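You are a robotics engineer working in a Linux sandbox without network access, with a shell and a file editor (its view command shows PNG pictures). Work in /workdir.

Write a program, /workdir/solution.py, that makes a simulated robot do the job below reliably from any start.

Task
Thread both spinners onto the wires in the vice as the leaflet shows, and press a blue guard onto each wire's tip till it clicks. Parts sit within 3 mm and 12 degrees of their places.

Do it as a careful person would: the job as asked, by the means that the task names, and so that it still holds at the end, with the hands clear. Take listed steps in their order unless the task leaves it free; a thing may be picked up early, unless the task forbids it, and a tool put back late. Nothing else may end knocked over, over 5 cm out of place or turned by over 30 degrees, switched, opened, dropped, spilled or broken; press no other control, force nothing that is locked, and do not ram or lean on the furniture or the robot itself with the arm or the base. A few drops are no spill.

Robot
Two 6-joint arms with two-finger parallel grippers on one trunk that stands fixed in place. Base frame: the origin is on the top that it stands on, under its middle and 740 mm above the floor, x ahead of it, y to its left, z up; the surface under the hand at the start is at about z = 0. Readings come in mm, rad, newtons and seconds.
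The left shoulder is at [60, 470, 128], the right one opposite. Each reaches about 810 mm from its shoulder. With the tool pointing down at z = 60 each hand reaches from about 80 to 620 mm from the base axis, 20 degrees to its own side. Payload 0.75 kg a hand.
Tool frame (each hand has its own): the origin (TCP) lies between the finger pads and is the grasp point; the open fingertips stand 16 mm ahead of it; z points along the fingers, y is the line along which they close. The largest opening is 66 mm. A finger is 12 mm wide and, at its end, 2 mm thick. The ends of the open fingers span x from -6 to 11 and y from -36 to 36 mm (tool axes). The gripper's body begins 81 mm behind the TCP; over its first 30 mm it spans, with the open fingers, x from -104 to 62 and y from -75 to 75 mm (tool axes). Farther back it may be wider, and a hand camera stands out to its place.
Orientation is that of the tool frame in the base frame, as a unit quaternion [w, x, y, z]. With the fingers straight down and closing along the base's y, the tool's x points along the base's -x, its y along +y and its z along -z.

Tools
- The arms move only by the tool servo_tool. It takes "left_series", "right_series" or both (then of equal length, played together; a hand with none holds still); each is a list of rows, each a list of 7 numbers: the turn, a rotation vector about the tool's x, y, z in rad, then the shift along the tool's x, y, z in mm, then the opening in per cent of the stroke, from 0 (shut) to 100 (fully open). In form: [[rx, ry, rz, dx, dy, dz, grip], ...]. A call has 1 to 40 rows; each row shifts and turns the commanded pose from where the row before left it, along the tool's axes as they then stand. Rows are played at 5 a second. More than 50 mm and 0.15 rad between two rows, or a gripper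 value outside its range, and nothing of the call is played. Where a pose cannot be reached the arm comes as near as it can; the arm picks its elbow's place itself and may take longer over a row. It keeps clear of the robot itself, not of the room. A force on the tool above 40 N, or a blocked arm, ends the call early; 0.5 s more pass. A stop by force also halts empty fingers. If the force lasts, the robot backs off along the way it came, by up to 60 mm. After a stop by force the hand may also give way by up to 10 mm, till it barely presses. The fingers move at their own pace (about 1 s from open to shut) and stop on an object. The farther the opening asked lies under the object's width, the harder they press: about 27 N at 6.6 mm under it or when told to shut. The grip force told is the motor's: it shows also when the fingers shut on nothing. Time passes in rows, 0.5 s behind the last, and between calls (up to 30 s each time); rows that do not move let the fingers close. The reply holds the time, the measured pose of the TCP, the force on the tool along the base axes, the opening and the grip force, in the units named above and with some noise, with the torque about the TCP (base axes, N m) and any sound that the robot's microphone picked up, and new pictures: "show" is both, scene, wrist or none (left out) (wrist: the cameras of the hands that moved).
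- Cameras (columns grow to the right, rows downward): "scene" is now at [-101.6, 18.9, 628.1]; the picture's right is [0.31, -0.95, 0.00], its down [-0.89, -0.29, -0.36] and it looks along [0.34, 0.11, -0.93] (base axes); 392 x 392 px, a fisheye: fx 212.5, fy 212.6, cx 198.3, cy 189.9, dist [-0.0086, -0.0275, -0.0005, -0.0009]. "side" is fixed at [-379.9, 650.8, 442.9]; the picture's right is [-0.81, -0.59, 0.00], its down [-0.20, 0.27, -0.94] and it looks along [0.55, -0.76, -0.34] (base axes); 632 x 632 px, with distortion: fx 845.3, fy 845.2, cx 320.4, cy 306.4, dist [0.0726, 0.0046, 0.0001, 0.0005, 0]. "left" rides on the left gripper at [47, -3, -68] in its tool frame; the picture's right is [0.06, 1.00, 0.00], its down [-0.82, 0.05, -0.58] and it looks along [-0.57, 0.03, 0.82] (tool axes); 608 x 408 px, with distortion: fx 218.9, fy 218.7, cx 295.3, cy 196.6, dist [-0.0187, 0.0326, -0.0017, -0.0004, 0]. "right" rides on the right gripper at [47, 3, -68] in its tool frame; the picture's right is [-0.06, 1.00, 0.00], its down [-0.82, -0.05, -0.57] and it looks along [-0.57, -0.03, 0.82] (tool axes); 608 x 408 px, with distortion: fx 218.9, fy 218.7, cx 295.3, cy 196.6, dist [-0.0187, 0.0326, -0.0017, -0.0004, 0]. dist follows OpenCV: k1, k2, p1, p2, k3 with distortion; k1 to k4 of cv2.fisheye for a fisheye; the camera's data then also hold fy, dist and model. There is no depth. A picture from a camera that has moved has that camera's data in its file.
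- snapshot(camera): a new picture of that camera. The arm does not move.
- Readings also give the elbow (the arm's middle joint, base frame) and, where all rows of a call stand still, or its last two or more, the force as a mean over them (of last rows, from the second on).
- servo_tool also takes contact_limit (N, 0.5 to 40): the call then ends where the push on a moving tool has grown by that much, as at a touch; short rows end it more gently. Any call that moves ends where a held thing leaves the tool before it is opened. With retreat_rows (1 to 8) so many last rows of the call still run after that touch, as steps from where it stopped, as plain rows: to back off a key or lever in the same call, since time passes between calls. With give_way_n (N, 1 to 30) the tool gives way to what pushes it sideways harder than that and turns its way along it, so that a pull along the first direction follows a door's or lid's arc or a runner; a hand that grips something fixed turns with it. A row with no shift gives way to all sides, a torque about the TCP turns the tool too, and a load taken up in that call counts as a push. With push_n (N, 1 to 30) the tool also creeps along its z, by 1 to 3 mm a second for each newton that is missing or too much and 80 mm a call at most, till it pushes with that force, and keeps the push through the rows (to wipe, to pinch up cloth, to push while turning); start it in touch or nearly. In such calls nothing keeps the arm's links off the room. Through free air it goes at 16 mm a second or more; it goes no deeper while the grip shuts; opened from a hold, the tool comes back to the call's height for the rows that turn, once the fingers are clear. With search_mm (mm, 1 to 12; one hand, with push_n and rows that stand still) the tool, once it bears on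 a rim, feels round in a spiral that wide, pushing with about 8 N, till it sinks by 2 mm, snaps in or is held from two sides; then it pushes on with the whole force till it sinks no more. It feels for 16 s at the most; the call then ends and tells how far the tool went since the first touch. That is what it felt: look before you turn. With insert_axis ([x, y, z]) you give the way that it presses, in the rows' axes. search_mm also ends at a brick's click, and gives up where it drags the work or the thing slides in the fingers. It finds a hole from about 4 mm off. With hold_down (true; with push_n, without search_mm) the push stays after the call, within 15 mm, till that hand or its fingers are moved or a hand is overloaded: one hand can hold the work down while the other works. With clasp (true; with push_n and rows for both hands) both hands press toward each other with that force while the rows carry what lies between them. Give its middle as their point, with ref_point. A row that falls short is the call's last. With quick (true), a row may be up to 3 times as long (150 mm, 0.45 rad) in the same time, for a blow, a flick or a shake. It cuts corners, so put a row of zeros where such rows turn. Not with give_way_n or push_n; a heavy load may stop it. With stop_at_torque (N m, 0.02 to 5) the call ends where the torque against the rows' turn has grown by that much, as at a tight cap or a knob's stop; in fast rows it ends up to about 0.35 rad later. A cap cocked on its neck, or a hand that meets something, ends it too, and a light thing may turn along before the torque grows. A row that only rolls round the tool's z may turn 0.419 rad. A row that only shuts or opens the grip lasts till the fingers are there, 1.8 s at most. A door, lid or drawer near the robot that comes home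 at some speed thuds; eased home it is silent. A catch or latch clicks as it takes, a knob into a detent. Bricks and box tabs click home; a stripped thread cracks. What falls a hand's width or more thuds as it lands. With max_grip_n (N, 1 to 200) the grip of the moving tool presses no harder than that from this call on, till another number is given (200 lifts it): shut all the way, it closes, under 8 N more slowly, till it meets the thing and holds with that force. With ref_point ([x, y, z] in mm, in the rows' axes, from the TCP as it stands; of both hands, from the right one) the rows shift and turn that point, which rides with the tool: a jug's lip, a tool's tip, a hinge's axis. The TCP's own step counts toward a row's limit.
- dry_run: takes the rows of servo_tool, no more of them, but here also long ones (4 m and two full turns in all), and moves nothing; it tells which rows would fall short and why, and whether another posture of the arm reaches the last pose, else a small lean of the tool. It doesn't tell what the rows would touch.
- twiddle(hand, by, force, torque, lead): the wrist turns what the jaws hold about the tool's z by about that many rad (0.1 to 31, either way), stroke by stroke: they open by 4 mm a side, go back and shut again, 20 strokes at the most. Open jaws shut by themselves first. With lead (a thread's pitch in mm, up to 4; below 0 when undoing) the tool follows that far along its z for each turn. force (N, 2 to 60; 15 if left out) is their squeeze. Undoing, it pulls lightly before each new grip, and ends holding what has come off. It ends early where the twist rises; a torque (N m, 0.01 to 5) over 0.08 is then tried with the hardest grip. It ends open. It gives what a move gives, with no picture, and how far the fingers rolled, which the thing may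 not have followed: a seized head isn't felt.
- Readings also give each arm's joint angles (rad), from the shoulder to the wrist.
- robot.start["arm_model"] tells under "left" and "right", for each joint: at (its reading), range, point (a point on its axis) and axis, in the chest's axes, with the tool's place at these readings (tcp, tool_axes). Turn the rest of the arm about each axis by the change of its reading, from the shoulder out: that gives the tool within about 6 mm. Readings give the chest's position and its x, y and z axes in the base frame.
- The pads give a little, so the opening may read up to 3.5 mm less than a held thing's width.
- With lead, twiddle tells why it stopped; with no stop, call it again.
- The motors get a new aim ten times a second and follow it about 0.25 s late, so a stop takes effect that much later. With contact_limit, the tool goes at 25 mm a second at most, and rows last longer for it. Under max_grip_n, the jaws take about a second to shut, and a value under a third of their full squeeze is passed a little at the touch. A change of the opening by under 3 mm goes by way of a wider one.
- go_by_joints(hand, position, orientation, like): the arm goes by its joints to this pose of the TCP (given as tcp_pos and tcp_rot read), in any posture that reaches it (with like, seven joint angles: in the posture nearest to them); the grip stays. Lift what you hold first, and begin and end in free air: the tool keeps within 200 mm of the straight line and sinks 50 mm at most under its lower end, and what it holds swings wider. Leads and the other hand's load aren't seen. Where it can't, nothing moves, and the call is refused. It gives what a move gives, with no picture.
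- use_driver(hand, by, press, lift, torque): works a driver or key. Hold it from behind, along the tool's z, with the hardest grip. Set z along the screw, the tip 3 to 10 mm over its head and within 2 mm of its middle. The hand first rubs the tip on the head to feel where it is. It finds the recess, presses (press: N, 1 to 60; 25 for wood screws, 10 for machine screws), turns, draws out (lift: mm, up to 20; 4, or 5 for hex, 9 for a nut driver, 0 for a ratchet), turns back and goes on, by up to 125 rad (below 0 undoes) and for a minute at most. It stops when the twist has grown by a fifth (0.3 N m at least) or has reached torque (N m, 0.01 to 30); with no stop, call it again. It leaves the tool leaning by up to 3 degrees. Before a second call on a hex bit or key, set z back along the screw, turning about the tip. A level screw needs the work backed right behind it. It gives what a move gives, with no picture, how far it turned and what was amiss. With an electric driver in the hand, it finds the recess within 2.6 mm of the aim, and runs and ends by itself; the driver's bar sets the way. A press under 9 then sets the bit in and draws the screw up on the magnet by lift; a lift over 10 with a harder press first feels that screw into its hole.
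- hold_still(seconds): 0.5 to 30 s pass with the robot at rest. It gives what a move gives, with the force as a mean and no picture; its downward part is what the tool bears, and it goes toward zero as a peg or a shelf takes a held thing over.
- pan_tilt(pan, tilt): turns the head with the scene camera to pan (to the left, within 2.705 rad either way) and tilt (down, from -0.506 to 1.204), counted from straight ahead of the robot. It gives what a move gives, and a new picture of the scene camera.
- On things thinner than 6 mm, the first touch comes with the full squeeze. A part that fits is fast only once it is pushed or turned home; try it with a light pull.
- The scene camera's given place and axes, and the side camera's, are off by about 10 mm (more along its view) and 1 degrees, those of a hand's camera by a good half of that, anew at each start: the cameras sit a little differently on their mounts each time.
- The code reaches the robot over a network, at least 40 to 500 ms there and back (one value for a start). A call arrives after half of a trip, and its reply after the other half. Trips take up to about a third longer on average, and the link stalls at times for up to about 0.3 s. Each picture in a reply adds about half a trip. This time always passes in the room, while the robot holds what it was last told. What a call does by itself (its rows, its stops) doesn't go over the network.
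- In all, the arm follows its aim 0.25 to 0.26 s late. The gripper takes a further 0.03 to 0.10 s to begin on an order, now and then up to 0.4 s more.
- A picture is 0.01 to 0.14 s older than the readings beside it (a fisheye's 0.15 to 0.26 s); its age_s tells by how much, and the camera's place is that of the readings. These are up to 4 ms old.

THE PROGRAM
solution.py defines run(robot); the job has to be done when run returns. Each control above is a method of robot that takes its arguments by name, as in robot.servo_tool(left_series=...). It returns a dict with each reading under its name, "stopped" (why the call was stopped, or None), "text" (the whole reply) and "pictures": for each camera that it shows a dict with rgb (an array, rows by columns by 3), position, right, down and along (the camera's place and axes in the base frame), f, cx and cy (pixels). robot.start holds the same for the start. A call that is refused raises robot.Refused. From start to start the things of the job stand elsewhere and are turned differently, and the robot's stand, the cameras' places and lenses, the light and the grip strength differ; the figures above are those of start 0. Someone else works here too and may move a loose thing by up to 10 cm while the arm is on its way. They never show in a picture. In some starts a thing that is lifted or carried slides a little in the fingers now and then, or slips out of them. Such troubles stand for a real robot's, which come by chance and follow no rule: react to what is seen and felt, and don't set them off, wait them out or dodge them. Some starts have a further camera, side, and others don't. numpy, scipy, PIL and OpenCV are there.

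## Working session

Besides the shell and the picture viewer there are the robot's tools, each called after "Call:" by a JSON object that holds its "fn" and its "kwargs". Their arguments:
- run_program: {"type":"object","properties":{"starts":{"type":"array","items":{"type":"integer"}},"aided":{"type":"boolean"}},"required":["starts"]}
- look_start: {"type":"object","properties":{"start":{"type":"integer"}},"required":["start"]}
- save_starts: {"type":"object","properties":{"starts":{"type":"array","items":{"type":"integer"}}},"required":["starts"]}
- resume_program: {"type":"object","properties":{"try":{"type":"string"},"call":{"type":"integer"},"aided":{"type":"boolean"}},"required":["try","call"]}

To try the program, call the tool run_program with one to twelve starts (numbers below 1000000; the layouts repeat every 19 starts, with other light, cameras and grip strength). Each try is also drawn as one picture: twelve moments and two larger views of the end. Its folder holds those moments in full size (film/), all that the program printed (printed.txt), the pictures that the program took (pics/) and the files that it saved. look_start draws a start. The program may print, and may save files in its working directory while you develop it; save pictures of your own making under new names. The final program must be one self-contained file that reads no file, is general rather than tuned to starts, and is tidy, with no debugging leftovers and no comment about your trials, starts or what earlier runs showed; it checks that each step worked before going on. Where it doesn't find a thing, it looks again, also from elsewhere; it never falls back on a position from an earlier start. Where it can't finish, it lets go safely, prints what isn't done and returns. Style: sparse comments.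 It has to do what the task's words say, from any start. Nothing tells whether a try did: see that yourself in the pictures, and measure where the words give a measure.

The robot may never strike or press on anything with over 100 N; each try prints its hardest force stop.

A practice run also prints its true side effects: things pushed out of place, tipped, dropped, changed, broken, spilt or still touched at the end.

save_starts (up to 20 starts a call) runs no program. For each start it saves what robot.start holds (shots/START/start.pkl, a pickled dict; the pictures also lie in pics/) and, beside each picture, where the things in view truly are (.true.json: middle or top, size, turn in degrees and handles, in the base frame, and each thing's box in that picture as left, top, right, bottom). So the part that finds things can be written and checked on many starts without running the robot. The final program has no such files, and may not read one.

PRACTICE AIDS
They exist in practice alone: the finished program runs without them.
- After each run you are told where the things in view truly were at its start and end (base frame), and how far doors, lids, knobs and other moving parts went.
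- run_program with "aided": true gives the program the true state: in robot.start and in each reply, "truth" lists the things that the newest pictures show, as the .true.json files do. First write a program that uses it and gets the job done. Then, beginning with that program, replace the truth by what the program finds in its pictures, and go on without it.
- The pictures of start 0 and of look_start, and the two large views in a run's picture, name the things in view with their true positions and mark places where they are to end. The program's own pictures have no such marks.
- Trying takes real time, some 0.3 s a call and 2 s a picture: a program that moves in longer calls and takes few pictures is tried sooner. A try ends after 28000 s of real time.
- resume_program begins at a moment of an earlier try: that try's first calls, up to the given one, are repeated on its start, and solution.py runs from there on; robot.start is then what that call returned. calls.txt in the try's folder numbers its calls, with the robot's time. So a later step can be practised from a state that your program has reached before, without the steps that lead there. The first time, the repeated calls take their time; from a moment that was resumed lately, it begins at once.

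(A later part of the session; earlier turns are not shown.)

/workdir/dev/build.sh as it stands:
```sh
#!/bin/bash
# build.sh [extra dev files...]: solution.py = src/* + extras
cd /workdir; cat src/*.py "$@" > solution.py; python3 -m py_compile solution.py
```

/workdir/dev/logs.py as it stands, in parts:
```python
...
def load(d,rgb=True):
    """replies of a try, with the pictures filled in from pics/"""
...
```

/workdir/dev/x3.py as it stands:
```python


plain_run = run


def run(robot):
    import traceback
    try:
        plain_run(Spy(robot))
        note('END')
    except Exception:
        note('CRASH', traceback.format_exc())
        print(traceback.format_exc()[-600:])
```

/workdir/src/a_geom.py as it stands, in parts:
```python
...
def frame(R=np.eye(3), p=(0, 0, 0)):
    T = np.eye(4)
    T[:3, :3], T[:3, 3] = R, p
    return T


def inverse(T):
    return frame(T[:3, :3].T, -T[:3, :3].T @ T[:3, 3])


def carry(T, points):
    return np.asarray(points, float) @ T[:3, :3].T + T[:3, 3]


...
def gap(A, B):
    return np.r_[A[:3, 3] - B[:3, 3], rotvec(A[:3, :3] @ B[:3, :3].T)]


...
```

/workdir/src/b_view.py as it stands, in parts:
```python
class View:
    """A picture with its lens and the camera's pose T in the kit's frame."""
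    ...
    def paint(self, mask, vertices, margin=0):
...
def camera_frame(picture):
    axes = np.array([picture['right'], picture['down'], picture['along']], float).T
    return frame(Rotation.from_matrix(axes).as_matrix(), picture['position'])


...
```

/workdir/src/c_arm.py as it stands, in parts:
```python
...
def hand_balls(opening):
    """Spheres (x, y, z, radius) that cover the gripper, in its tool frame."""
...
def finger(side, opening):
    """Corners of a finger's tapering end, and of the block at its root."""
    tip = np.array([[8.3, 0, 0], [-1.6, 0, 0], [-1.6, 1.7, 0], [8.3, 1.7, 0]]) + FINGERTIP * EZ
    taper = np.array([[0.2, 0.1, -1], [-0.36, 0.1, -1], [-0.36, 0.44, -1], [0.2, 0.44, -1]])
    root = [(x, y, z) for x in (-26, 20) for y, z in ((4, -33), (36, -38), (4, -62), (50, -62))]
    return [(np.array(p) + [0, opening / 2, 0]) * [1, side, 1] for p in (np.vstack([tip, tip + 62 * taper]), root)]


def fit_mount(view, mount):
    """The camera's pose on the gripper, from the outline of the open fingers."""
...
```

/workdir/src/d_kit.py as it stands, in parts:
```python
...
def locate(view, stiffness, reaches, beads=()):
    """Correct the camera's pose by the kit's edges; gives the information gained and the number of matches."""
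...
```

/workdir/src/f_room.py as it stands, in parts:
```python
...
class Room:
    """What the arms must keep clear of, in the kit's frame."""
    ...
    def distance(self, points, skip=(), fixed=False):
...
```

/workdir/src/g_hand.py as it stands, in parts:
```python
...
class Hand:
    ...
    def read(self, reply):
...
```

Call:
{"fn": "run_program", "kwargs": {"starts": [200,201,202,203,204,205,206,207,208,209]}}

```text
start 200: the program ran to its end; ended at 1135 s after 443 calls; force stops 0; side effects: none; picture: runs/025_start200/film.png
truly, at the start (base frame, mm): red sleeve middle [162.0, -217.0, 18.0], turned -61.0 degrees; black bead middle [243.0, 149.0, 22.0], turned -90.0 degrees; brass spinner body middle [266.0, 21.0, 22.0], turned -82.0 degrees; yellow bead middle [295.0, 89.0, 22.0], turned -90.0 degrees; brass bell weight middle [259.0, -88.0, 16.0], turned 108.0 degrees; red bead middle [191.0, 149.0, 22.0], turned -90.0 degrees; silver twin blade middle [287.0, 114.0, 15.0], turned 179.0 degrees; red bead middle [295.0, 209.0, 22.0], turned -90.0 degrees; green sleeve middle [310.0, -20.0, 18.0], turned -10.0 degrees; white bead middle [243.0, 89.0, 22.0], turned -90.0 degrees; silver spinner body middle [383.0, 37.0, 10.0], turned 121.0 degrees; orange bead middle [295.0, 149.0, 22.0], turned -90.0 degrees; yellow bead middle [191.0, 89.0, 22.0], turned -90.0 degrees; black bead middle [243.0, 209.0, 22.0], turned -90.0 degrees; blue tip guard middle [381.0, -208.0, 8.0], turned -125.0 degrees; blue tip guard middle [191.0, -370.0, 8.0], turned -81.0 degrees
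truly, at the end (base frame, mm): red sleeve middle [171.0, -1.0, 76.0], turned -140.0 degrees; black bead middle [170.0, -1.0, 90.0], turned 105.0 degrees; brass spinner body middle [170.0, -1.0, 108.0], turned 2.0 degrees; yellow bead middle [171.0, -101.0, 131.0], turned -2.0 degrees; brass bell weight middle [170.0, -1.0, 138.0], turned -88.0 degrees; red bead middle [170.0, -1.0, 149.0], turned 106.0 degrees; silver twin blade middle [170.0, -1.0, 161.0], turned 91.0 degrees; red bead middle [170.0, -1.0, 172.0], turned 58.0 degrees; green sleeve middle [170.0, -101.0, 76.0], turned -157.0 degrees; white bead middle [170.0, -102.0, 90.0], turned 170.0 degrees; silver spinner body middle [171.0, -101.0, 105.0], turned -143.0 degrees; orange bead middle [170.0, -102.0, 120.0], turned 150.0 degrees; yellow bead middle [170.0, -1.0, 126.0], turned 0.0 degrees; black bead middle [171.0, -102.0, 153.0], turned 15.0 degrees; blue tip guard middle [170.0, -101.0, 173.0], turned -35.0 degrees; blue tip guard middle [170.0, -1.0, 192.0], turned 26.0 degrees
Both spinners are threaded and their guards have clicked home.

start 201: the program ran to its end; ended at 1122 s after 451 calls; force stops 0; side effects: none; picture: runs/025_start201/film.png
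truly, at the start (base frame, mm): red sleeve middle [352.0, -118.0, 9.0], turned -86.0 degrees; black bead middle [243.0, 149.0, 22.0], turned -90.0 degrees; brass spinner body middle [364.0, 101.0, 13.0], turned -26.0 degrees; yellow bead middle [295.0, 89.0, 22.0], turned -90.0 degrees; brass bell weight middle [285.0, -286.0, 16.0], turned 137.0 degrees; red bead middle [191.0, 149.0, 22.0], turned -90.0 degrees; silver twin blade middle [121.0, -273.0, 15.0], turned 43.0 degrees; red bead middle [295.0, 209.0, 22.0], turned -90.0 degrees; green sleeve middle [243.0, 18.0, 18.0], turned 10.0 degrees; white bead middle [243.0, 89.0, 22.0], turned -90.0 degrees; silver spinner body middle [317.0, -334.0, 19.0], turned 58.0 degrees; orange bead middle [295.0, 149.0, 22.0], turned -90.0 degrees; yellow bead middle [191.0, 89.0, 22.0], turned -90.0 degrees; brass twin blade middle [366.0, -226.0, 6.0], turned -144.0 degrees; black bead middle [243.0, 209.0, 22.0], turned -90.0 degrees; blue tip guard middle [215.0, -330.0, 17.0], turned 60.0 degrees
truly, at the end (base frame, mm): red sleeve middle [170.0, -1.0, 76.0], turned 51.0 degrees; black bead middle [170.0, -101.0, 153.0], turned -1.0 degrees; brass spinner body middle [170.0, -2.0, 108.0], turned -173.0 degrees; yellow bead middle [171.0, -101.0, 131.0], turned -2.0 degrees; brass bell weight middle [171.0, -1.0, 138.0], turned -88.0 degrees; red bead middle [170.0, -1.0, 149.0], turned 45.0 degrees; silver twin blade middle [171.0, -1.0, 161.0], turned 90.0 degrees; red bead middle [170.0, -2.0, 172.0], turned 0.0 degrees; green sleeve middle [170.0, -101.0, 76.0], turned -155.0 degrees; white bead middle [169.0, -101.0, 90.0], turned 152.0 degrees; silver spinner body middle [170.0, -100.0, 105.0], turned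 122.0 degrees; orange bead middle [170.0, -102.0, 120.0], turned 165.0 degrees; yellow bead middle [171.0, -1.0, 126.0], turned 165.0 degrees; brass twin blade middle [170.0, -102.0, 142.0], turned -90.0 degrees; black bead middle [170.0, -1.0, 90.0], turned 1.0 degrees; blue tip guard middle [170.0, -1.0, 192.0], turned 153.0 degrees
Trying again: the silver body is no longer where it was
Both spinners are threaded and their guards have clicked home.

start 202: the program ran to its end; ended at 1181 s after 446 calls; force stops 1, the hardest at 40 N; side effects: none; picture: runs/025_start202/film.png
truly, at the start (base frame, mm): red sleeve middle [134.0, -347.0, 18.0], turned 147.0 degrees; black bead middle [193.0, 149.0, 22.0], turned -90.0 degrees; brass spinner body middle [49.0, -237.0, 13.0], turned -74.0 degrees; yellow bead middle [245.0, 89.0, 22.0], turned -90.0 degrees; brass bell weight middle [260.0, -161.0, 16.0], turned -67.0 degrees; red bead middle [141.0, 149.0, 22.0], turned -90.0 degrees; silver twin blade middle [271.0, -235.0, 15.0], turned -132.0 degrees; red bead middle [245.0, 209.0, 22.0], turned -90.0 degrees; green sleeve middle [119.0, -178.0, 18.0], turned -126.0 degrees; white bead middle [193.0, 89.0, 22.0], turned -90.0 degrees; silver spinner body middle [292.0, 83.0, 6.0], turned -84.0 degrees; orange bead middle [245.0, 149.0, 22.0], turned -90.0 degrees; yellow bead middle [141.0, 89.0, 22.0], turned -90.0 degrees; brass twin blade middle [325.0, -36.0, 6.0], turned -85.0 degrees; black bead middle [193.0, 209.0, 22.0], turned -90.0 degrees; blue tip guard middle [316.0, -222.0, 8.0], turned -159.0 degrees
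truly, at the end (base frame, mm): red sleeve middle [120.0, -2.0, 76.0], turned 19.0 degrees; black bead middle [120.0, 0.0, 90.0], turned 0.0 degrees; brass spinner body middle [120.0, -1.0, 108.0], turned 112.0 degrees; yellow bead middle [120.0, -101.0, 131.0], turned 142.0 degrees; brass bell weight middle [121.0, -1.0, 138.0], turned 163.0 degrees; red bead middle [120.0, 0.0, 149.0], turned 0.0 degrees; silver twin blade middle [121.0, -1.0, 161.0], turned -90.0 degrees; red bead middle [120.0, -1.0, 172.0], turned 0.0 degrees; green sleeve middle [120.0, -101.0, 76.0], turned -52.0 degrees; white bead middle [121.0, -101.0, 90.0], turned -105.0 degrees; silver spinner body middle [120.0, -102.0, 105.0], turned -125.0 degrees; orange bead middle [121.0, -101.0, 120.0], turned 105.0 degrees; yellow bead middle [121.0, 0.0, 126.0], turned 150.0 degrees; brass twin blade middle [121.0, -102.0, 142.0], turned 91.0 degrees; black bead middle [120.0, -101.0, 153.0], turned 60.0 degrees; blue tip guard middle [120.0, -1.0, 192.0], turned -68.0 degrees
Trying again: stopped in row 5 (left hand): the force on the tool passed its limit at 40 N (the readings are from after the stop); the commanded pose is now the measured one
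Trying again: the brass bell is no longer where it was
Both spinners are threaded and their guards have clicked home.

start 203: the program ran to its end; ended at 1249 s after 512 calls; force stops 0; side effects: none; picture: runs/025_start203/film.png
truly, at the start (base frame, mm): red sleeve middle [220.0, -253.0, 18.0], turned 144.0 degrees; black bead middle [343.0, 149.0, 22.0], turned -90.0 degrees; brass spinner body middle [412.0, 26.0, 22.0], turned 66.0 degrees; yellow bead middle [395.0, 89.0, 22.0], turned -90.0 degrees; brass bell weight middle [364.0, -401.0, 8.0], turned 74.0 degrees; red bead middle [291.0, 149.0, 22.0], turned -90.0 degrees; silver twin blade middle [318.0, -281.0, 15.0], turned -157.0 degrees; red bead middle [395.0, 209.0, 22.0], turned -90.0 degrees; green sleeve middle [264.0, -227.0, 18.0], turned -79.0 degrees; white bead middle [343.0, 89.0, 22.0], turned -90.0 degrees; silver spinner body middle [412.0, -285.0, 19.0], turned 131.0 degrees; orange bead middle [395.0, 149.0, 22.0], turned -90.0 degrees; yellow bead middle [291.0, 89.0, 22.0], turned -90.0 degrees; brass twin blade middle [475.0, -231.0, 6.0], turned -106.0 degrees; black bead middle [343.0, 209.0, 22.0], turned -90.0 degrees; blue tip guard middle [367.0, 283.0, 6.0], turned 177.0 degrees
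truly, at the end (base frame, mm): red sleeve middle [270.0, 0.0, 76.0], turned -83.0 degrees; black bead middle [270.0, -101.0, 153.0], turned -112.0 degrees; brass spinner body middle [271.0, -1.0, 108.0], turned -44.0 degrees; yellow bead middle [271.0, -1.0, 126.0], turned 134.0 degrees; brass bell weight middle [270.0, -1.0, 138.0], turned 172.0 degrees; red bead middle [271.0, 0.0, 149.0], turned 140.0 degrees; silver twin blade middle [270.0, 0.0, 161.0], turned 90.0 degrees; red bead middle [269.0, -1.0, 172.0], turned -1.0 degrees; green sleeve middle [270.0, -101.0, 76.0], turned 170.0 degrees; white bead middle [271.0, -101.0, 90.0], turned 179.0 degrees; silver spinner body middle [270.0, -101.0, 105.0], turned -143.0 degrees; orange bead middle [270.0, -100.0, 120.0], turned -167.0 degrees; yellow bead middle [270.0, -100.0, 131.0], turned 6.0 degrees; brass twin blade middle [270.0, -100.0, 142.0], turned 89.0 degrees; black bead middle [270.0, -1.0, 90.0], turned 0.0 degrees; blue tip guard middle [270.0, -1.0, 192.0], turned -66.0 degrees
Trying again: the blue guard is no longer where it was
Both spinners are threaded and their guards have clicked home.

start 204: the program ran to its end; ended at 1046 s after 427 calls; force stops 0; side effects: none; picture: runs/025_start204/film.png
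truly, at the start (base frame, mm): red sleeve middle [204.0, -369.0, 9.0], turned 65.0 degrees; black bead middle [243.0, 149.0, 22.0], turned -90.0 degrees; brass spinner body middle [284.0, -332.0, 22.0], turned 83.0 degrees; yellow bead middle [295.0, 89.0, 22.0], turned -90.0 degrees; brass bell weight middle [368.0, -45.0, 8.0], turned 108.0 degrees; red bead middle [191.0, 149.0, 22.0], turned -90.0 degrees; silver twin blade middle [342.0, 69.0, 7.0], turned 143.0 degrees; red bead middle [295.0, 209.0, 22.0], turned -90.0 degrees; green sleeve middle [232.0, 40.0, 18.0], turned -148.0 degrees; white bead middle [243.0, 89.0, 22.0], turned -90.0 degrees; silver spinner body middle [348.0, -217.0, 10.0], turned -12.0 degrees; orange bead middle [295.0, 149.0, 22.0], turned -90.0 degrees; yellow bead middle [191.0, 89.0, 22.0], turned -90.0 degrees; brass twin blade middle [186.0, -205.0, 16.0], turned -134.0 degrees; black bead middle [243.0, 209.0, 22.0], turned -90.0 degrees; blue tip guard middle [235.0, -71.0, 17.0], turned 146.0 degrees
truly, at the end (base frame, mm): red sleeve middle [170.0, -1.0, 76.0], turned -158.0 degrees; black bead middle [170.0, -102.0, 153.0], turned 43.0 degrees; brass spinner body middle [169.0, -1.0, 108.0], turned -38.0 degrees; yellow bead middle [171.0, -101.0, 131.0], turned -8.0 degrees; brass bell weight middle [170.0, -2.0, 138.0], turned 45.0 degrees; red bead middle [170.0, -2.0, 172.0], turned 0.0 degrees; silver twin blade middle [170.0, -2.0, 161.0], turned 90.0 degrees; red bead middle [169.0, -1.0, 149.0], turned 1.0 degrees; green sleeve middle [171.0, -102.0, 76.0], turned 53.0 degrees; white bead middle [170.0, -101.0, 90.0], turned 149.0 degrees; silver spinner body middle [170.0, -101.0, 105.0], turned 128.0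 degrees; orange bead middle [170.0, -102.0, 120.0], turned 149.0 degrees; yellow bead middle [170.0, -2.0, 126.0], turned -165.0 degrees; brass twin blade middle [170.0, -102.0, 142.0], turned 91.0 degrees; black bead middle [170.0, -1.0, 90.0], turned 6.0 degrees; blue tip guard middle [170.0, -1.0, 192.0], turned 61.0 degrees
Both spinners are threaded and their guards have clicked home.

start 205: the program ran to its end; ended at 1051 s after 418 calls; force stops 0; side effects: none; picture: runs/025_start205/film.png
truly, at the start (base frame, mm): red sleeve middle [176.0, -318.0, 18.0], turned 64.0 degrees; black bead middle [293.0, 149.0, 22.0], turned -90.0 degrees; brass spinner body middle [441.0, -212.0, 13.0], turned 25.0 degrees; yellow bead middle [345.0, 89.0, 22.0], turned -90.0 degrees; brass bell weight middle [260.0, -162.0, 16.0], turned -23.0 degrees; red bead middle [241.0, 149.0, 22.0], turned -90.0 degrees; silver twin blade middle [212.0, -272.0, 15.0], turned 23.0 degrees; red bead middle [345.0, 209.0, 22.0], turned -90.0 degrees; green sleeve middle [360.0, -67.0, 18.0], turned 53.0 degrees; white bead middle [293.0, 89.0, 22.0], turned -90.0 degrees; silver spinner body middle [393.0, -73.0, 10.0], turned -77.0 degrees; orange bead middle [345.0, 149.0, 22.0], turned -90.0 degrees; yellow bead middle [241.0, 89.0, 22.0], turned -90.0 degrees; brass twin blade middle [426.0, -142.0, 6.0], turned 30.0 degrees; black bead middle [293.0, 209.0, 22.0], turned -90.0 degrees; blue tip guard middle [173.0, 212.0, 17.0], turned 60.0 degrees
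truly, at the end (base frame, mm): red sleeve middle [220.0, -1.0, 76.0], turned -171.0 degrees; black bead middle [221.0, -102.0, 153.0], turned -1.0 degrees; brass spinner body middle [220.0, -1.0, 108.0], turned 144.0 degrees; yellow bead middle [220.0, -101.0, 131.0], turned 0.0 degrees; brass bell weight middle [220.0, -1.0, 138.0], turned -114.0 degrees; red bead middle [220.0, -1.0, 149.0], turned 118.0 degrees; silver twin blade middle [220.0, 0.0, 161.0], turned -90.0 degrees; red bead middle [219.0, -1.0, 172.0], turned 29.0 degrees; green sleeve middle [221.0, -101.0, 76.0], turned -110.0 degrees; white bead middle [220.0, -101.0, 90.0], turned -169.0 degrees; silver spinner body middle [220.0, -101.0, 105.0], turned 13.0 degrees; orange bead middle [220.0, -101.0, 120.0], turned 174.0 degrees; yellow bead middle [221.0, -1.0, 126.0], turned 45.0 degrees; brass twin blade middle [221.0, -101.0, 142.0], turned 91.0 degrees; black bead middle [220.0, -1.0, 90.0], turned 30.0 degrees; blue tip guard middle [220.0, -101.0, 173.0], turned -31.0 degrees
Both spinners are threaded and their guards have clicked home.

start 206: the program ran to its end; ended at 1219 s after 439 calls; force stops 0; side effects: none; picture: runs/025_start206/film.png
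truly, at the start (base frame, mm): red sleeve middle [259.0, 35.0, 18.0], turned 121.0 degrees; black bead middle [243.0, 149.0, 22.0], turned -90.0 degrees; brass spinner body middle [385.0, -129.0, 13.0], turned 153.0 degrees; yellow bead middle [295.0, 89.0, 22.0], turned -90.0 degrees; brass bell weight middle [164.0, -283.0, 16.0], turned 131.0 degrees; red bead middle [191.0, 149.0, 22.0], turned -90.0 degrees; silver twin blade middle [321.0, -228.0, 15.0], turned -130.0 degrees; red bead middle [295.0, 209.0, 22.0], turned -90.0 degrees; green sleeve middle [224.0, -298.0, 18.0], turned 125.0 degrees; white bead middle [243.0, 89.0, 22.0], turned -90.0 degrees; silver spinner body middle [376.0, -44.0, 10.0], turned 171.0 degrees; orange bead middle [295.0, 149.0, 22.0], turned -90.0 degrees; yellow bead middle [191.0, 89.0, 22.0], turned -90.0 degrees; brass twin blade middle [233.0, -368.0, 8.0], turned 77.0 degrees; black bead middle [243.0, 209.0, 22.0], turned -90.0 degrees; blue tip guard middle [156.0, 56.0, 17.0], turned 70.0 degrees
truly, at the end (base frame, mm): red sleeve middle [170.0, -1.0, 76.0], turned 46.0 degrees; black bead middle [170.0, 0.0, 90.0], turned 5.0 degrees; brass spinner body middle [170.0, -1.0, 108.0], turned -99.0 degrees; yellow bead middle [170.0, -100.0, 131.0], turned -10.0 degrees; brass bell weight middle [170.0, -1.0, 138.0], turned 8.0 degrees; red bead middle [170.0, -1.0, 149.0], turned 61.0 degrees; silver twin blade middle [170.0, -1.0, 161.0], turned -89.0 degrees; red bead middle [170.0, 0.0, 172.0], turned 0.0 degrees; green sleeve middle [170.0, -100.0, 76.0], turned -143.0 degrees; white bead middle [170.0, -101.0, 90.0], turned 38.0 degrees; silver spinner body middle [171.0, -101.0, 105.0], turned -95.0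 degrees; orange bead middle [170.0, -102.0, 120.0], turned 15.0 degrees; yellow bead middle [170.0, -1.0, 126.0], turned 149.0 degrees; brass twin blade middle [171.0, -100.0, 142.0], turned -90.0 degrees; black bead middle [170.0, -101.0, 153.0], turned 1.0 degrees; blue tip guard middle [170.0, -1.0, 192.0], turned 159.0 degrees
Trying again: the brass bell is no longer where it was
Both spinners are threaded and their guards have clicked home.

start 207: the program ran to its end; ended at 1181 s after 461 calls; force stops 0; side effects: none; picture: runs/025_start207/film.png
truly, at the start (base frame, mm): red sleeve middle [230.0, -385.0, 9.0], turned -99.0 degrees; black bead middle [243.0, 149.0, 22.0], turned -90.0 degrees; brass spinner body middle [144.0, 86.0, 22.0], turned 8.0 degrees; yellow bead middle [295.0, 89.0, 22.0], turned -90.0 degrees; brass bell weight middle [133.0, -166.0, 16.0], turned 46.0 degrees; red bead middle [191.0, 149.0, 22.0], turned -90.0 degrees; silver twin blade middle [319.0, -126.0, 15.0], turned 132.0 degrees; red bead middle [295.0, 209.0, 22.0], turned -90.0 degrees; green sleeve middle [99.0, -267.0, 9.0], turned 23.0 degrees; white bead middle [243.0, 89.0, 22.0], turned -90.0 degrees; silver spinner body middle [362.0, -318.0, 10.0], turned -46.0 degrees; orange bead middle [295.0, 149.0, 22.0], turned -90.0 degrees; yellow bead middle [191.0, 89.0, 22.0], turned -90.0 degrees; brass twin blade middle [354.0, 9.0, 6.0], turned 33.0 degrees; black bead middle [243.0, 209.0, 22.0], turned -90.0 degrees; blue tip guard middle [245.0, -149.0, 17.0], turned -26.0 degrees
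truly, at the end (base frame, mm): red sleeve middle [170.0, -1.0, 76.0], turned 68.0 degrees; black bead middle [171.0, -101.0, 153.0], turned 58.0 degrees; brass spinner body middle [170.0, -2.0, 108.0], turned 113.0 degrees; yellow bead middle [170.0, -101.0, 131.0], turned 0.0 degrees; brass bell weight middle [170.0, -1.0, 138.0], turned -163.0 degrees; red bead middle [170.0, -2.0, 172.0], turned 105.0 degrees; silver twin blade middle [170.0, -2.0, 161.0], turned 91.0 degrees; red bead middle [170.0, -1.0, 149.0], turned 104.0 degrees; green sleeve middle [170.0, -102.0, 76.0], turned 165.0 degrees; white bead middle [170.0, -102.0, 90.0], turned 148.0 degrees; silver spinner body middle [170.0, -101.0, 105.0], turned 57.0 degrees; orange bead middle [170.0, -101.0, 120.0], turned -78.0 degrees; yellow bead middle [170.0, -1.0, 126.0], turned -1.0 degrees; brass twin blade middle [170.0, -102.0, 142.0], turned -93.0 degrees; black bead middle [170.0, -1.0, 90.0], turned 45.0 degrees; blue tip guard middle [170.0, -1.0, 192.0], turned 125.0 degrees
Trying again: the brass bell is no longer where it was
Both spinners are threaded and their guards have clicked home.

start 208: the program ran to its end; ended at 1151 s after 478 calls; force stops 0; side effects: none; picture: runs/025_start208/film.png
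truly, at the start (base frame, mm): red sleeve middle [391.0, -237.0, 9.0], turned -85.0 degrees; black bead middle [243.0, 149.0, 22.0], turned -90.0 degrees; brass spinner body middle [363.0, 11.0, 13.0], turned 134.0 degrees; yellow bead middle [295.0, 89.0, 22.0], turned -90.0 degrees; brass bell weight middle [372.0, -327.0, 7.0], turned 124.0 degrees; red bead middle [191.0, 149.0, 22.0], turned -90.0 degrees; silver twin blade middle [296.0, 16.0, 15.0], turned -99.0 degrees; red bead middle [295.0, 209.0, 22.0], turned -90.0 degrees; green sleeve middle [290.0, -59.0, 18.0], turned 123.0 degrees; white bead middle [243.0, 89.0, 22.0], turned -90.0 degrees; silver spinner body middle [383.0, 57.0, 10.0], turned 110.0 degrees; orange bead middle [295.0, 149.0, 22.0], turned -90.0 degrees; yellow bead middle [191.0, 89.0, 22.0], turned -90.0 degrees; brass twin blade middle [190.0, -375.0, 6.0], turned 156.0 degrees; black bead middle [243.0, 209.0, 22.0], turned -90.0 degrees; blue tip guard middle [367.0, -107.0, 8.0], turned 152.0 degrees
truly, at the end (base frame, mm): red sleeve middle [169.0, -1.0, 76.0], turned 43.0 degrees; black bead middle [169.0, -1.0, 90.0], turned 45.0 degrees; brass spinner body middle [170.0, -2.0, 108.0], turned 37.0 degrees; yellow bead middle [170.0, -102.0, 131.0], turned -1.0 degrees; brass bell weight middle [170.0, -2.0, 138.0], turned -114.0 degrees; red bead middle [171.0, -1.0, 172.0], turned 165.0 degrees; silver twin blade middle [170.0, -2.0, 161.0], turned -90.0 degrees; red bead middle [170.0, -2.0, 149.0], turned 119.0 degrees; green sleeve middle [170.0, -101.0, 76.0], turned -78.0 degrees; white bead middle [169.0, -101.0, 90.0], turned 173.0 degrees; silver spinner body middle [170.0, -102.0, 105.0], turned -170.0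 degrees; orange bead middle [170.0, -101.0, 120.0], turned 58.0 degrees; yellow bead middle [170.0, -1.0, 126.0], turned 0.0 degrees; brass twin blade middle [170.0, -102.0, 142.0], turned -91.0 degrees; black bead middle [169.0, -101.0, 153.0], turned 60.0 degrees; blue tip guard middle [170.0, -101.0, 173.0], turned -119.0 degrees
Trying again: the brass blade is no longer where it was
Both spinners are threaded and their guards have clicked home.

start 209: the program ran to its end; ended at 1205 s after 454 calls; force stops 0; side effects: none; picture: runs/025_start209/film.png
truly, at the start (base frame, mm): red sleeve middle [92.0, 95.0, 18.0], turned 121.0 degrees; black bead middle [193.0, 149.0, 22.0], turned -90.0 degrees; brass spinner body middle [90.0, -188.0, 22.0], turned -41.0 degrees; yellow bead middle [245.0, 89.0, 22.0], turned -90.0 degrees; brass bell weight middle [185.0, -85.0, 16.0], turned 139.0 degrees; red bead middle [141.0, 149.0, 22.0], turned -90.0 degrees; silver twin blade middle [39.0, -214.0, 6.0], turned -9.0 degrees; red bead middle [245.0, 209.0, 22.0], turned -90.0 degrees; green sleeve middle [337.0, -97.0, 9.0], turned 81.0 degrees; white bead middle [193.0, 89.0, 22.0], turned -90.0 degrees; orange bead middle [245.0, 149.0, 22.0], turned -90.0 degrees; yellow bead middle [141.0, 89.0, 22.0], turned -90.0 degrees; brass twin blade middle [285.0, -190.0, 6.0], turned -106.0 degrees; black bead middle [193.0, 209.0, 22.0], turned -90.0 degrees; blue tip guard middle [151.0, 268.0, 8.0], turned -160.0 degrees; blue tip guard middle [329.0, 99.0, 8.0], turned -39.0 degrees
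truly, at the end (base frame, mm): red sleeve middle [120.0, -1.0, 76.0], turned 50.0 degrees; black bead middle [120.0, -1.0, 90.0], turned -165.0 degrees; brass spinner body middle [119.0, -1.0, 108.0], turned 66.0 degrees; yellow bead middle [120.0, -1.0, 126.0], turned 30.0 degrees; brass bell weight middle [119.0, -1.0, 138.0], turned 31.0 degrees; red bead middle [121.0, -1.0, 149.0], turned 150.0 degrees; silver twin blade middle [120.0, -1.0, 161.0], turned -90.0 degrees; red bead middle [120.0, -1.0, 172.0], turned -1.0 degrees; green sleeve middle [120.0, -101.0, 76.0], turned 172.0 degrees; white bead middle [120.0, -102.0, 90.0], turned 150.0 degrees; silver spinner body middle [120.0, -101.0, 105.0], turned 156.0 degrees; orange bead middle [120.0, -101.0, 120.0], turned 13.0 degrees; yellow bead middle [120.0, -101.0, 131.0], turned 3.0 degrees; brass twin blade middle [120.0, -102.0, 142.0], turned 90.0 degrees; black bead middle [120.0, -101.0, 153.0], turned 16.0 degrees; blue tip guard middle [120.0, -1.0, 192.0], turned -40.0 degrees
Both spinners are threaded and their guards have clicked home.
```

```bash
cd /workdir; ls runs/025_start202 runs/025_start202/film; ls runs/025_start202/pics | wc -l; grep -n -i "force\|stop" runs/025_start202/calls.txt | head; head -30 runs/025_start202/calls.txt | cut -c1-220
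```

```text
runs/025_start202:
calls.txt
film
film.png
pics
printed.txt
solution.py

runs/025_start202/film:
00_0s.png
01_36s.png
02_75s.png
03_128s.png
04_188s.png
05_273s.png
06_382s.png
07_543s.png
08_756s.png
09_888s.png
10_1038s.png
11_1181s.png
350
1 1.4 s pan_tilt
2 2.9 s go_by_joints
3 4.2 s servo_tool
4 5.2 s go_by_joints
5 8.0 s servo_tool
6 10.8 s servo_tool
7 11.8 s servo_tool
8 14.4 s servo_tool
9 15.3 s servo_tool
10 17.5 s servo_tool
11 18.5 s servo_tool
12 21.5 s servo_tool
13 25.1 s servo_tool
14 26.1 s servo_tool
15 28.4 s servo_tool
16 29.4 s servo_tool
17 31.9 s servo_tool
18 32.8 s servo_tool
19 35.5 s servo_tool
20 37.7 s servo_tool
21 39.2 s servo_tool
22 41.0 s servo_tool
23 44.3 s servo_tool
24 47.8 s servo_tool
25 51.4 s servo_tool
26 53.0 s servo_tool
27 55.7 s servo_tool
28 57.4 s servo_tool
29 61.8 s servo_tool
30 65.2 s servo_tool
```

```bash
cd /workdir && ls runs/025_start202/pics | grep png | tr '\n' ' '; cat runs/025_start202/pics/$(ls runs/025_start202/pics | grep json | sed -n 40p); awk '{print $NF}' runs/025_start202/calls.txt | sort | uniq -c; grep -n go_by runs/025_start202/calls.txt | tr '\n' ';'
```

```text
000_left.png 000_right.png 000_scene.png 000_side.png 001_scene.png 008_right.png 011_right.png 013_right.png 017_left.png 020_left.png 022_left.png 023_right.png 025_right.png 026_right.png 027_right.png 029_right.png 030_right.png 033_right.png 034_right.png 036_right.png 037_right.png 039_left.png 040_left.png 042_left.png 043_left.png 044_left.png 046_left.png 047_left.png 048_left.png 052_right.png 056_right.png 063_right.png 070_right.png 071_right.png 072_right.png 077_right.png 079_right.png 082_right.png 091_right.png 098_right.png 100_right.png 104_right.png 105_right.png 106_right.png 112_right.png 114_left.png 118_left.png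 124_left.png 134_left.png 136_left.png 137_left.png 138_left.png 143_left.png 145_right.png 150_right.png 156_right.png 162_right.png 163_right.png 164_right.png 169_right.png 170_right.png 173_right.png 180_right.png 187_right.png 188_right.png 189_right.png 194_right.png 196_left.png 197_left.png 198_left.png 201_left.png 206_left.png 213_left.png 216_left.png 217_left.png 218_left.png 219_left.png 220_left.png 224_left.png 226_left.png 229_left.png 230_left.png 231_left.png 235_left.png 238_left.png 241_left.png 248_left.png 253_left.png 254_left.png 255_left.png 259_left.png 260_left.png 265_left.png 271_left.png 274_left.png 275_left.png 276_left.png 282_left.png 285_right.png 286_right.png 287_right.png 288_right.png 289_right.png 290_right.png 291_right.png 293_right.png 295_right.png 301_right.png 304_right.png 305_right.png 307_right.png 311_right.png 312_right.png 315_right.png 321_right.png 330_right.png 331_right.png 332_right.png 337_right.png 339_left.png 342_left.png 348_left.png 351_left.png 352_left.png 353_left.png 357_left.png 359_right.png 361_right.png 362_right.png 363_right.png 368_right.png 374_right.png 379_right.png 380_right.png 381_right.png 385_right.png 386_right.png 387_right.png 388_right.png 389_right.png 391_right.png 398_right.png 403_right.png 404_right.png 405_right.png 410_right.png 412_left.png 414_left.png 421_left.png 425_left.png 426_left.png 427_left.png 431_left.png 432_left.png 434_left.png 441_left.png 444_left.png 446_left.png 447_left.png 448_left.png 453_left.png 456_right.png 458_right.png 465_right.png 468_right.png 469_right.png 475_right.png 476_right.png 478_right.png 485_right.png 489_right.png 490_right.png 496_right.png 497_right.png 498_right.png {"position": [125.4, -95.8, 271.9], "right": [0.9675, 0.2521, -0.0219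], "down": [0.249, -0.9332, 0.2591], "along": [0.0449, -0.2562, -0.9656], "f": 218.9, "cx": 295.3, "cy": 196.6, "fy": 218.7, "dist": [-0.0187, 0.0326, -0.0017, -0.0004, 0], "model": "radial", "age_s": 0.049}     10 go_by_joints
      1 pan_tilt
    435 servo_tool
2:2 2.9 s go_by_joints;4:4 5.2 s go_by_joints;86:86 239.7 s go_by_joints;164:164 456.3 s go_by_joints;187:187 511.5 s go_by_joints;239:239 645.0 s go_by_joints;242:242 655.2 s go_by_joints;291:291 788.0 s go_by_joints;360:360 968.2 s go_by_joints;401:401 1069.5 s go_by_joints;
```

```bash
cd /workdir && python3 - <<'E'
import json,glob,numpy as np,cv2
fs=[f for f in sorted(glob.glob('runs/025_start202/pics/*_left.png')) if 250<=int(f.split('/')[-1][:3])<=283 or 196<=int(f.split('/')[-1][:3])<=241]
ims=[]
for f in fs:
    j=json.load(open(f[:-4]+'.json')); im=cv2.imread(f); cv2.putText(im,f.split('/')[-1][:3]+' %d %d %d'%tuple(j['position']),(5,30),0,1,(0,255,0),2); ims.append(cv2.resize(im,None,fx=.5,fy=.5,interpolation=cv2.INTER_AREA))
while len(ims)%5: ims.append(ims[0]*0)
cv2.imwrite('v/a.png',np.vstack([np.hstack(ims[i:i+5]) for i in range(0,len(ims),5)]))
E
```

```text
(no output)
```

View /workdir/v/a.png

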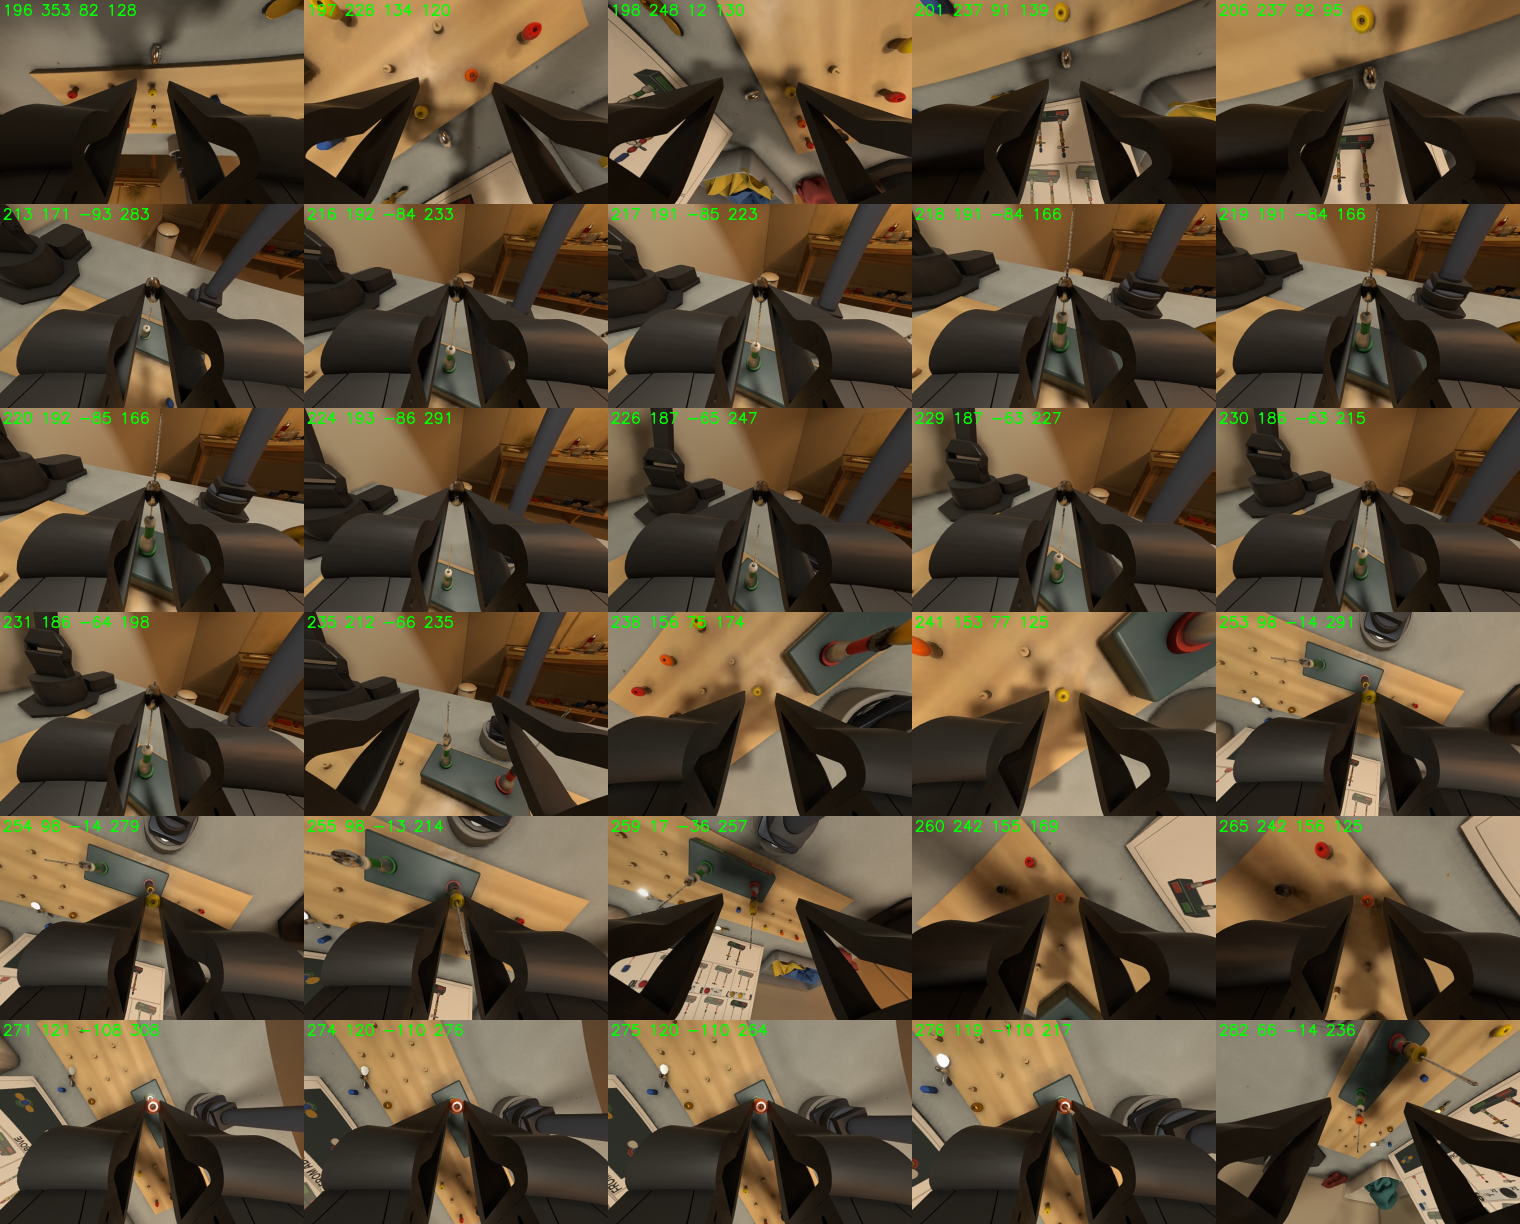

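```bash
cd /workdir && dev/build.sh dev/spy.py dev/x3.py && python3 - <<'E'
import cv2,numpy as np
ims=[cv2.imread('runs/025_start202/pics/%s_left.png'%n) for n in (217,218,220,231)]
cv2.imwrite('v/a.png',np.vstack([np.hstack(ims[:2]),np.hstack(ims[2:])]))
E
sed -n 186,202p runs/025_start202/calls.txt
```

```text
186 509.9 s servo_tool
187 511.5 s go_by_joints
188 513.3 s servo_tool
189 516.3 s servo_tool
190 518.9 s servo_tool
191 519.8 s servo_tool
192 522.7 s servo_tool
193 525.1 s servo_tool
194 526.6 s servo_tool
195 528.2 s servo_tool
196 531.0 s servo_tool
197 533.0 s servo_tool
198 542.9 s servo_tool
199 546.0 s servo_tool
200 548.8 s servo_tool
201 551.3 s servo_tool
202 552.3 s servo_tool
```

View /workdir/v/a.png

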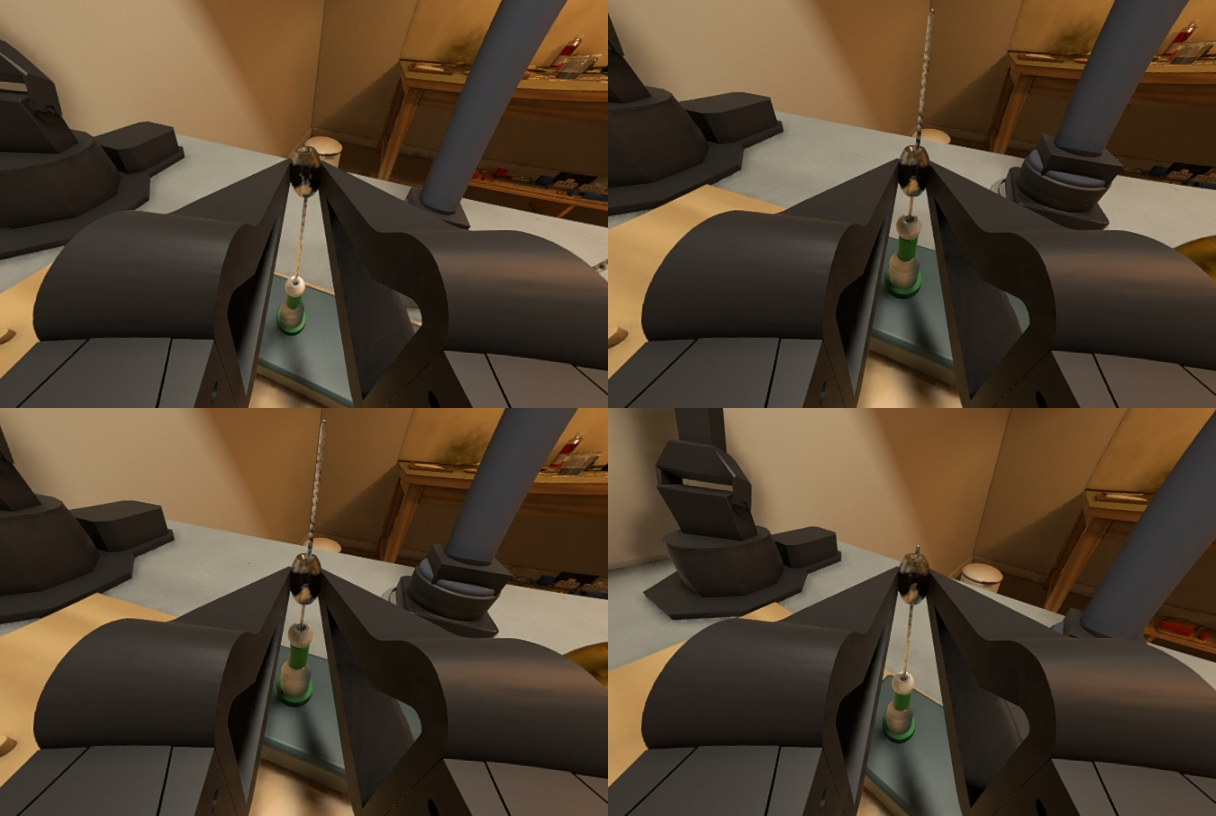

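```bash
cd /workdir && cat > dev/t1.py <<'E'
from dev.h import *
import json
from PIL import Image
d='runs/025_start202/pics/'
def P(n): j=json.load(open(d+n+'.json')); j['rgb']=np.array(Image.open(d+n+'.png').convert('RGB')); return j
base=inverse(frame(p=[170,-51,0]))
M=frame(np.array([[0.06,1,0],[-.82,.05,-.58],[-.57,.03,.82]]).T,[47,-3,-68]); M[:3,:3]=Rotation.from_matrix(M[:3,:3]).as_matrix()
bright=dict(P('017_left'),rgb=np.max([P(n)['rgb'] for n in('017_left','020_left','022_left')],0)); M2,f=fit_mount(View(bright,M),M); print(gap(M2,M),f)
room=Room(base,[])
for n in ('217_left','218_left','220_left','231_left'):
    p=P(n); T=base@camera_frame(p); v=View(p,T)
    for side in(-1,1):
        for piece in finger(side,13): v.paint(v.hidden,carry(T@inverse(M2),piece),2)
    _,m=locate(v,np.diag(np.array([8,8,8,.04,.04,.04])**-2.),(44,30,16,8,4,3)); tool=v.T@inverse(M2)
    print(n,m,gap(v.T,T),'\n',tool[:3]); B=hand_balls(13); c=carry(tool,B[:,:3]); fr=room.distance(c)-B[:,3]
    for i in np.argsort(fr)[:9]:
        if B[i,3]>10: print('   ',B[i],c[i],fr[i].round(1))
E
python3 -m dev.t1
```

```text
[ 1.73 -3.51 -3.45  0.    0.   -0.  ] 0.98677939243179
217_left 46.3384760914789 [ 5.76 -1.01  2.47 -0.03  0.   -0.02] 
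 [[ -0.04  -0.31  -0.95 -40.08]
 [ -0.03   0.95  -0.31 -49.69]
 [  1.     0.02  -0.05 173.6 ]]
218_left 62.192358069165714 [ 6.2  -1.8   3.05 -0.02  0.01 -0.03] 
 [[ -0.04  -0.3   -0.95 -40.11]
 [ -0.03   0.95  -0.3  -48.64]
 [  1.     0.02  -0.05 117.43]]
    [ -85.    0. -113.   32.] [ 71.29 -12.5   38.19] -2.8
220_left 61.48096329044245 [ 5.98 -1.76  3.69 -0.02  0.   -0.03] 
 [[ -0.04  -0.29  -0.96 -39.82]
 [ -0.03   0.96  -0.29 -48.59]
 [  1.     0.02  -0.05 118.44]]
    [ -85.    0. -113.   32.] [ 71.79 -12.87  39.3 ] -1.7
231_left 60.94351981936653 [ 5.06 -2.13  5.41 -0.02 -0.01 -0.02] 
 [[  0.    -0.54  -0.84 -42.31]
 [ -0.02   0.84  -0.54 -47.25]
 [  1.     0.02  -0.01 154.6 ]]
```

```bash
cd /workdir && python3 - <<'E'
import glob,re,numpy as np
rows=[]
for f in sorted(glob.glob('runs/02[1-4]_*/notes.txt')):
    L=open(f).read().split('\n'); name=None; seq=[]; F=None
    for l in L:
        if ' PICK ' in l: name=' '.join(l.split()[3:5])
        if ' force ' in l: F=float(re.findall(r'-?[\d.]+',l.split('force')[1])[2])
        if ' low [' in l: seq.append((float(re.findall(r'-?[\d.]+',l.split('low')[1])[2]),F,l.split()[0]))
        elif seq and (' on wire' in l or 'TROUBLE' in l): rows.append((f[5:17],name,seq)); seq=[]
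print(len(rows),'first remainder pct',np.percentile([r[2][0][0] for r in rows],[1,10,50,90,97,99]),'F',np.percentile([r[2][0][1] for r in rows],[1,10,50,90,97,99]))
for r in rows:
    if len(r[2])>1 and (r[2][0][0]>3.5 or len(r[2])>2): print(r)
print(sum(len(r[2])>1 for r in rows))
E
```

```text
474 first remainder pct [-4.5294 -2.894  -0.23    1.18    2.0744  3.2148] F [0.9   1.8   2.6   4.8   6.9   8.327]
('022_start114', 'red bead', [(4.59, 3.1, '411'), (-1.82, 2.3, '412')])
('023_start149', 'black bead', [(5.67, 5.1, '349'), (-1.53, 8.0, '350')])
('024_start159', 'red bead', [(3.52, 1.9, '373'), (-1.14, 1.9, '374')])
8
```

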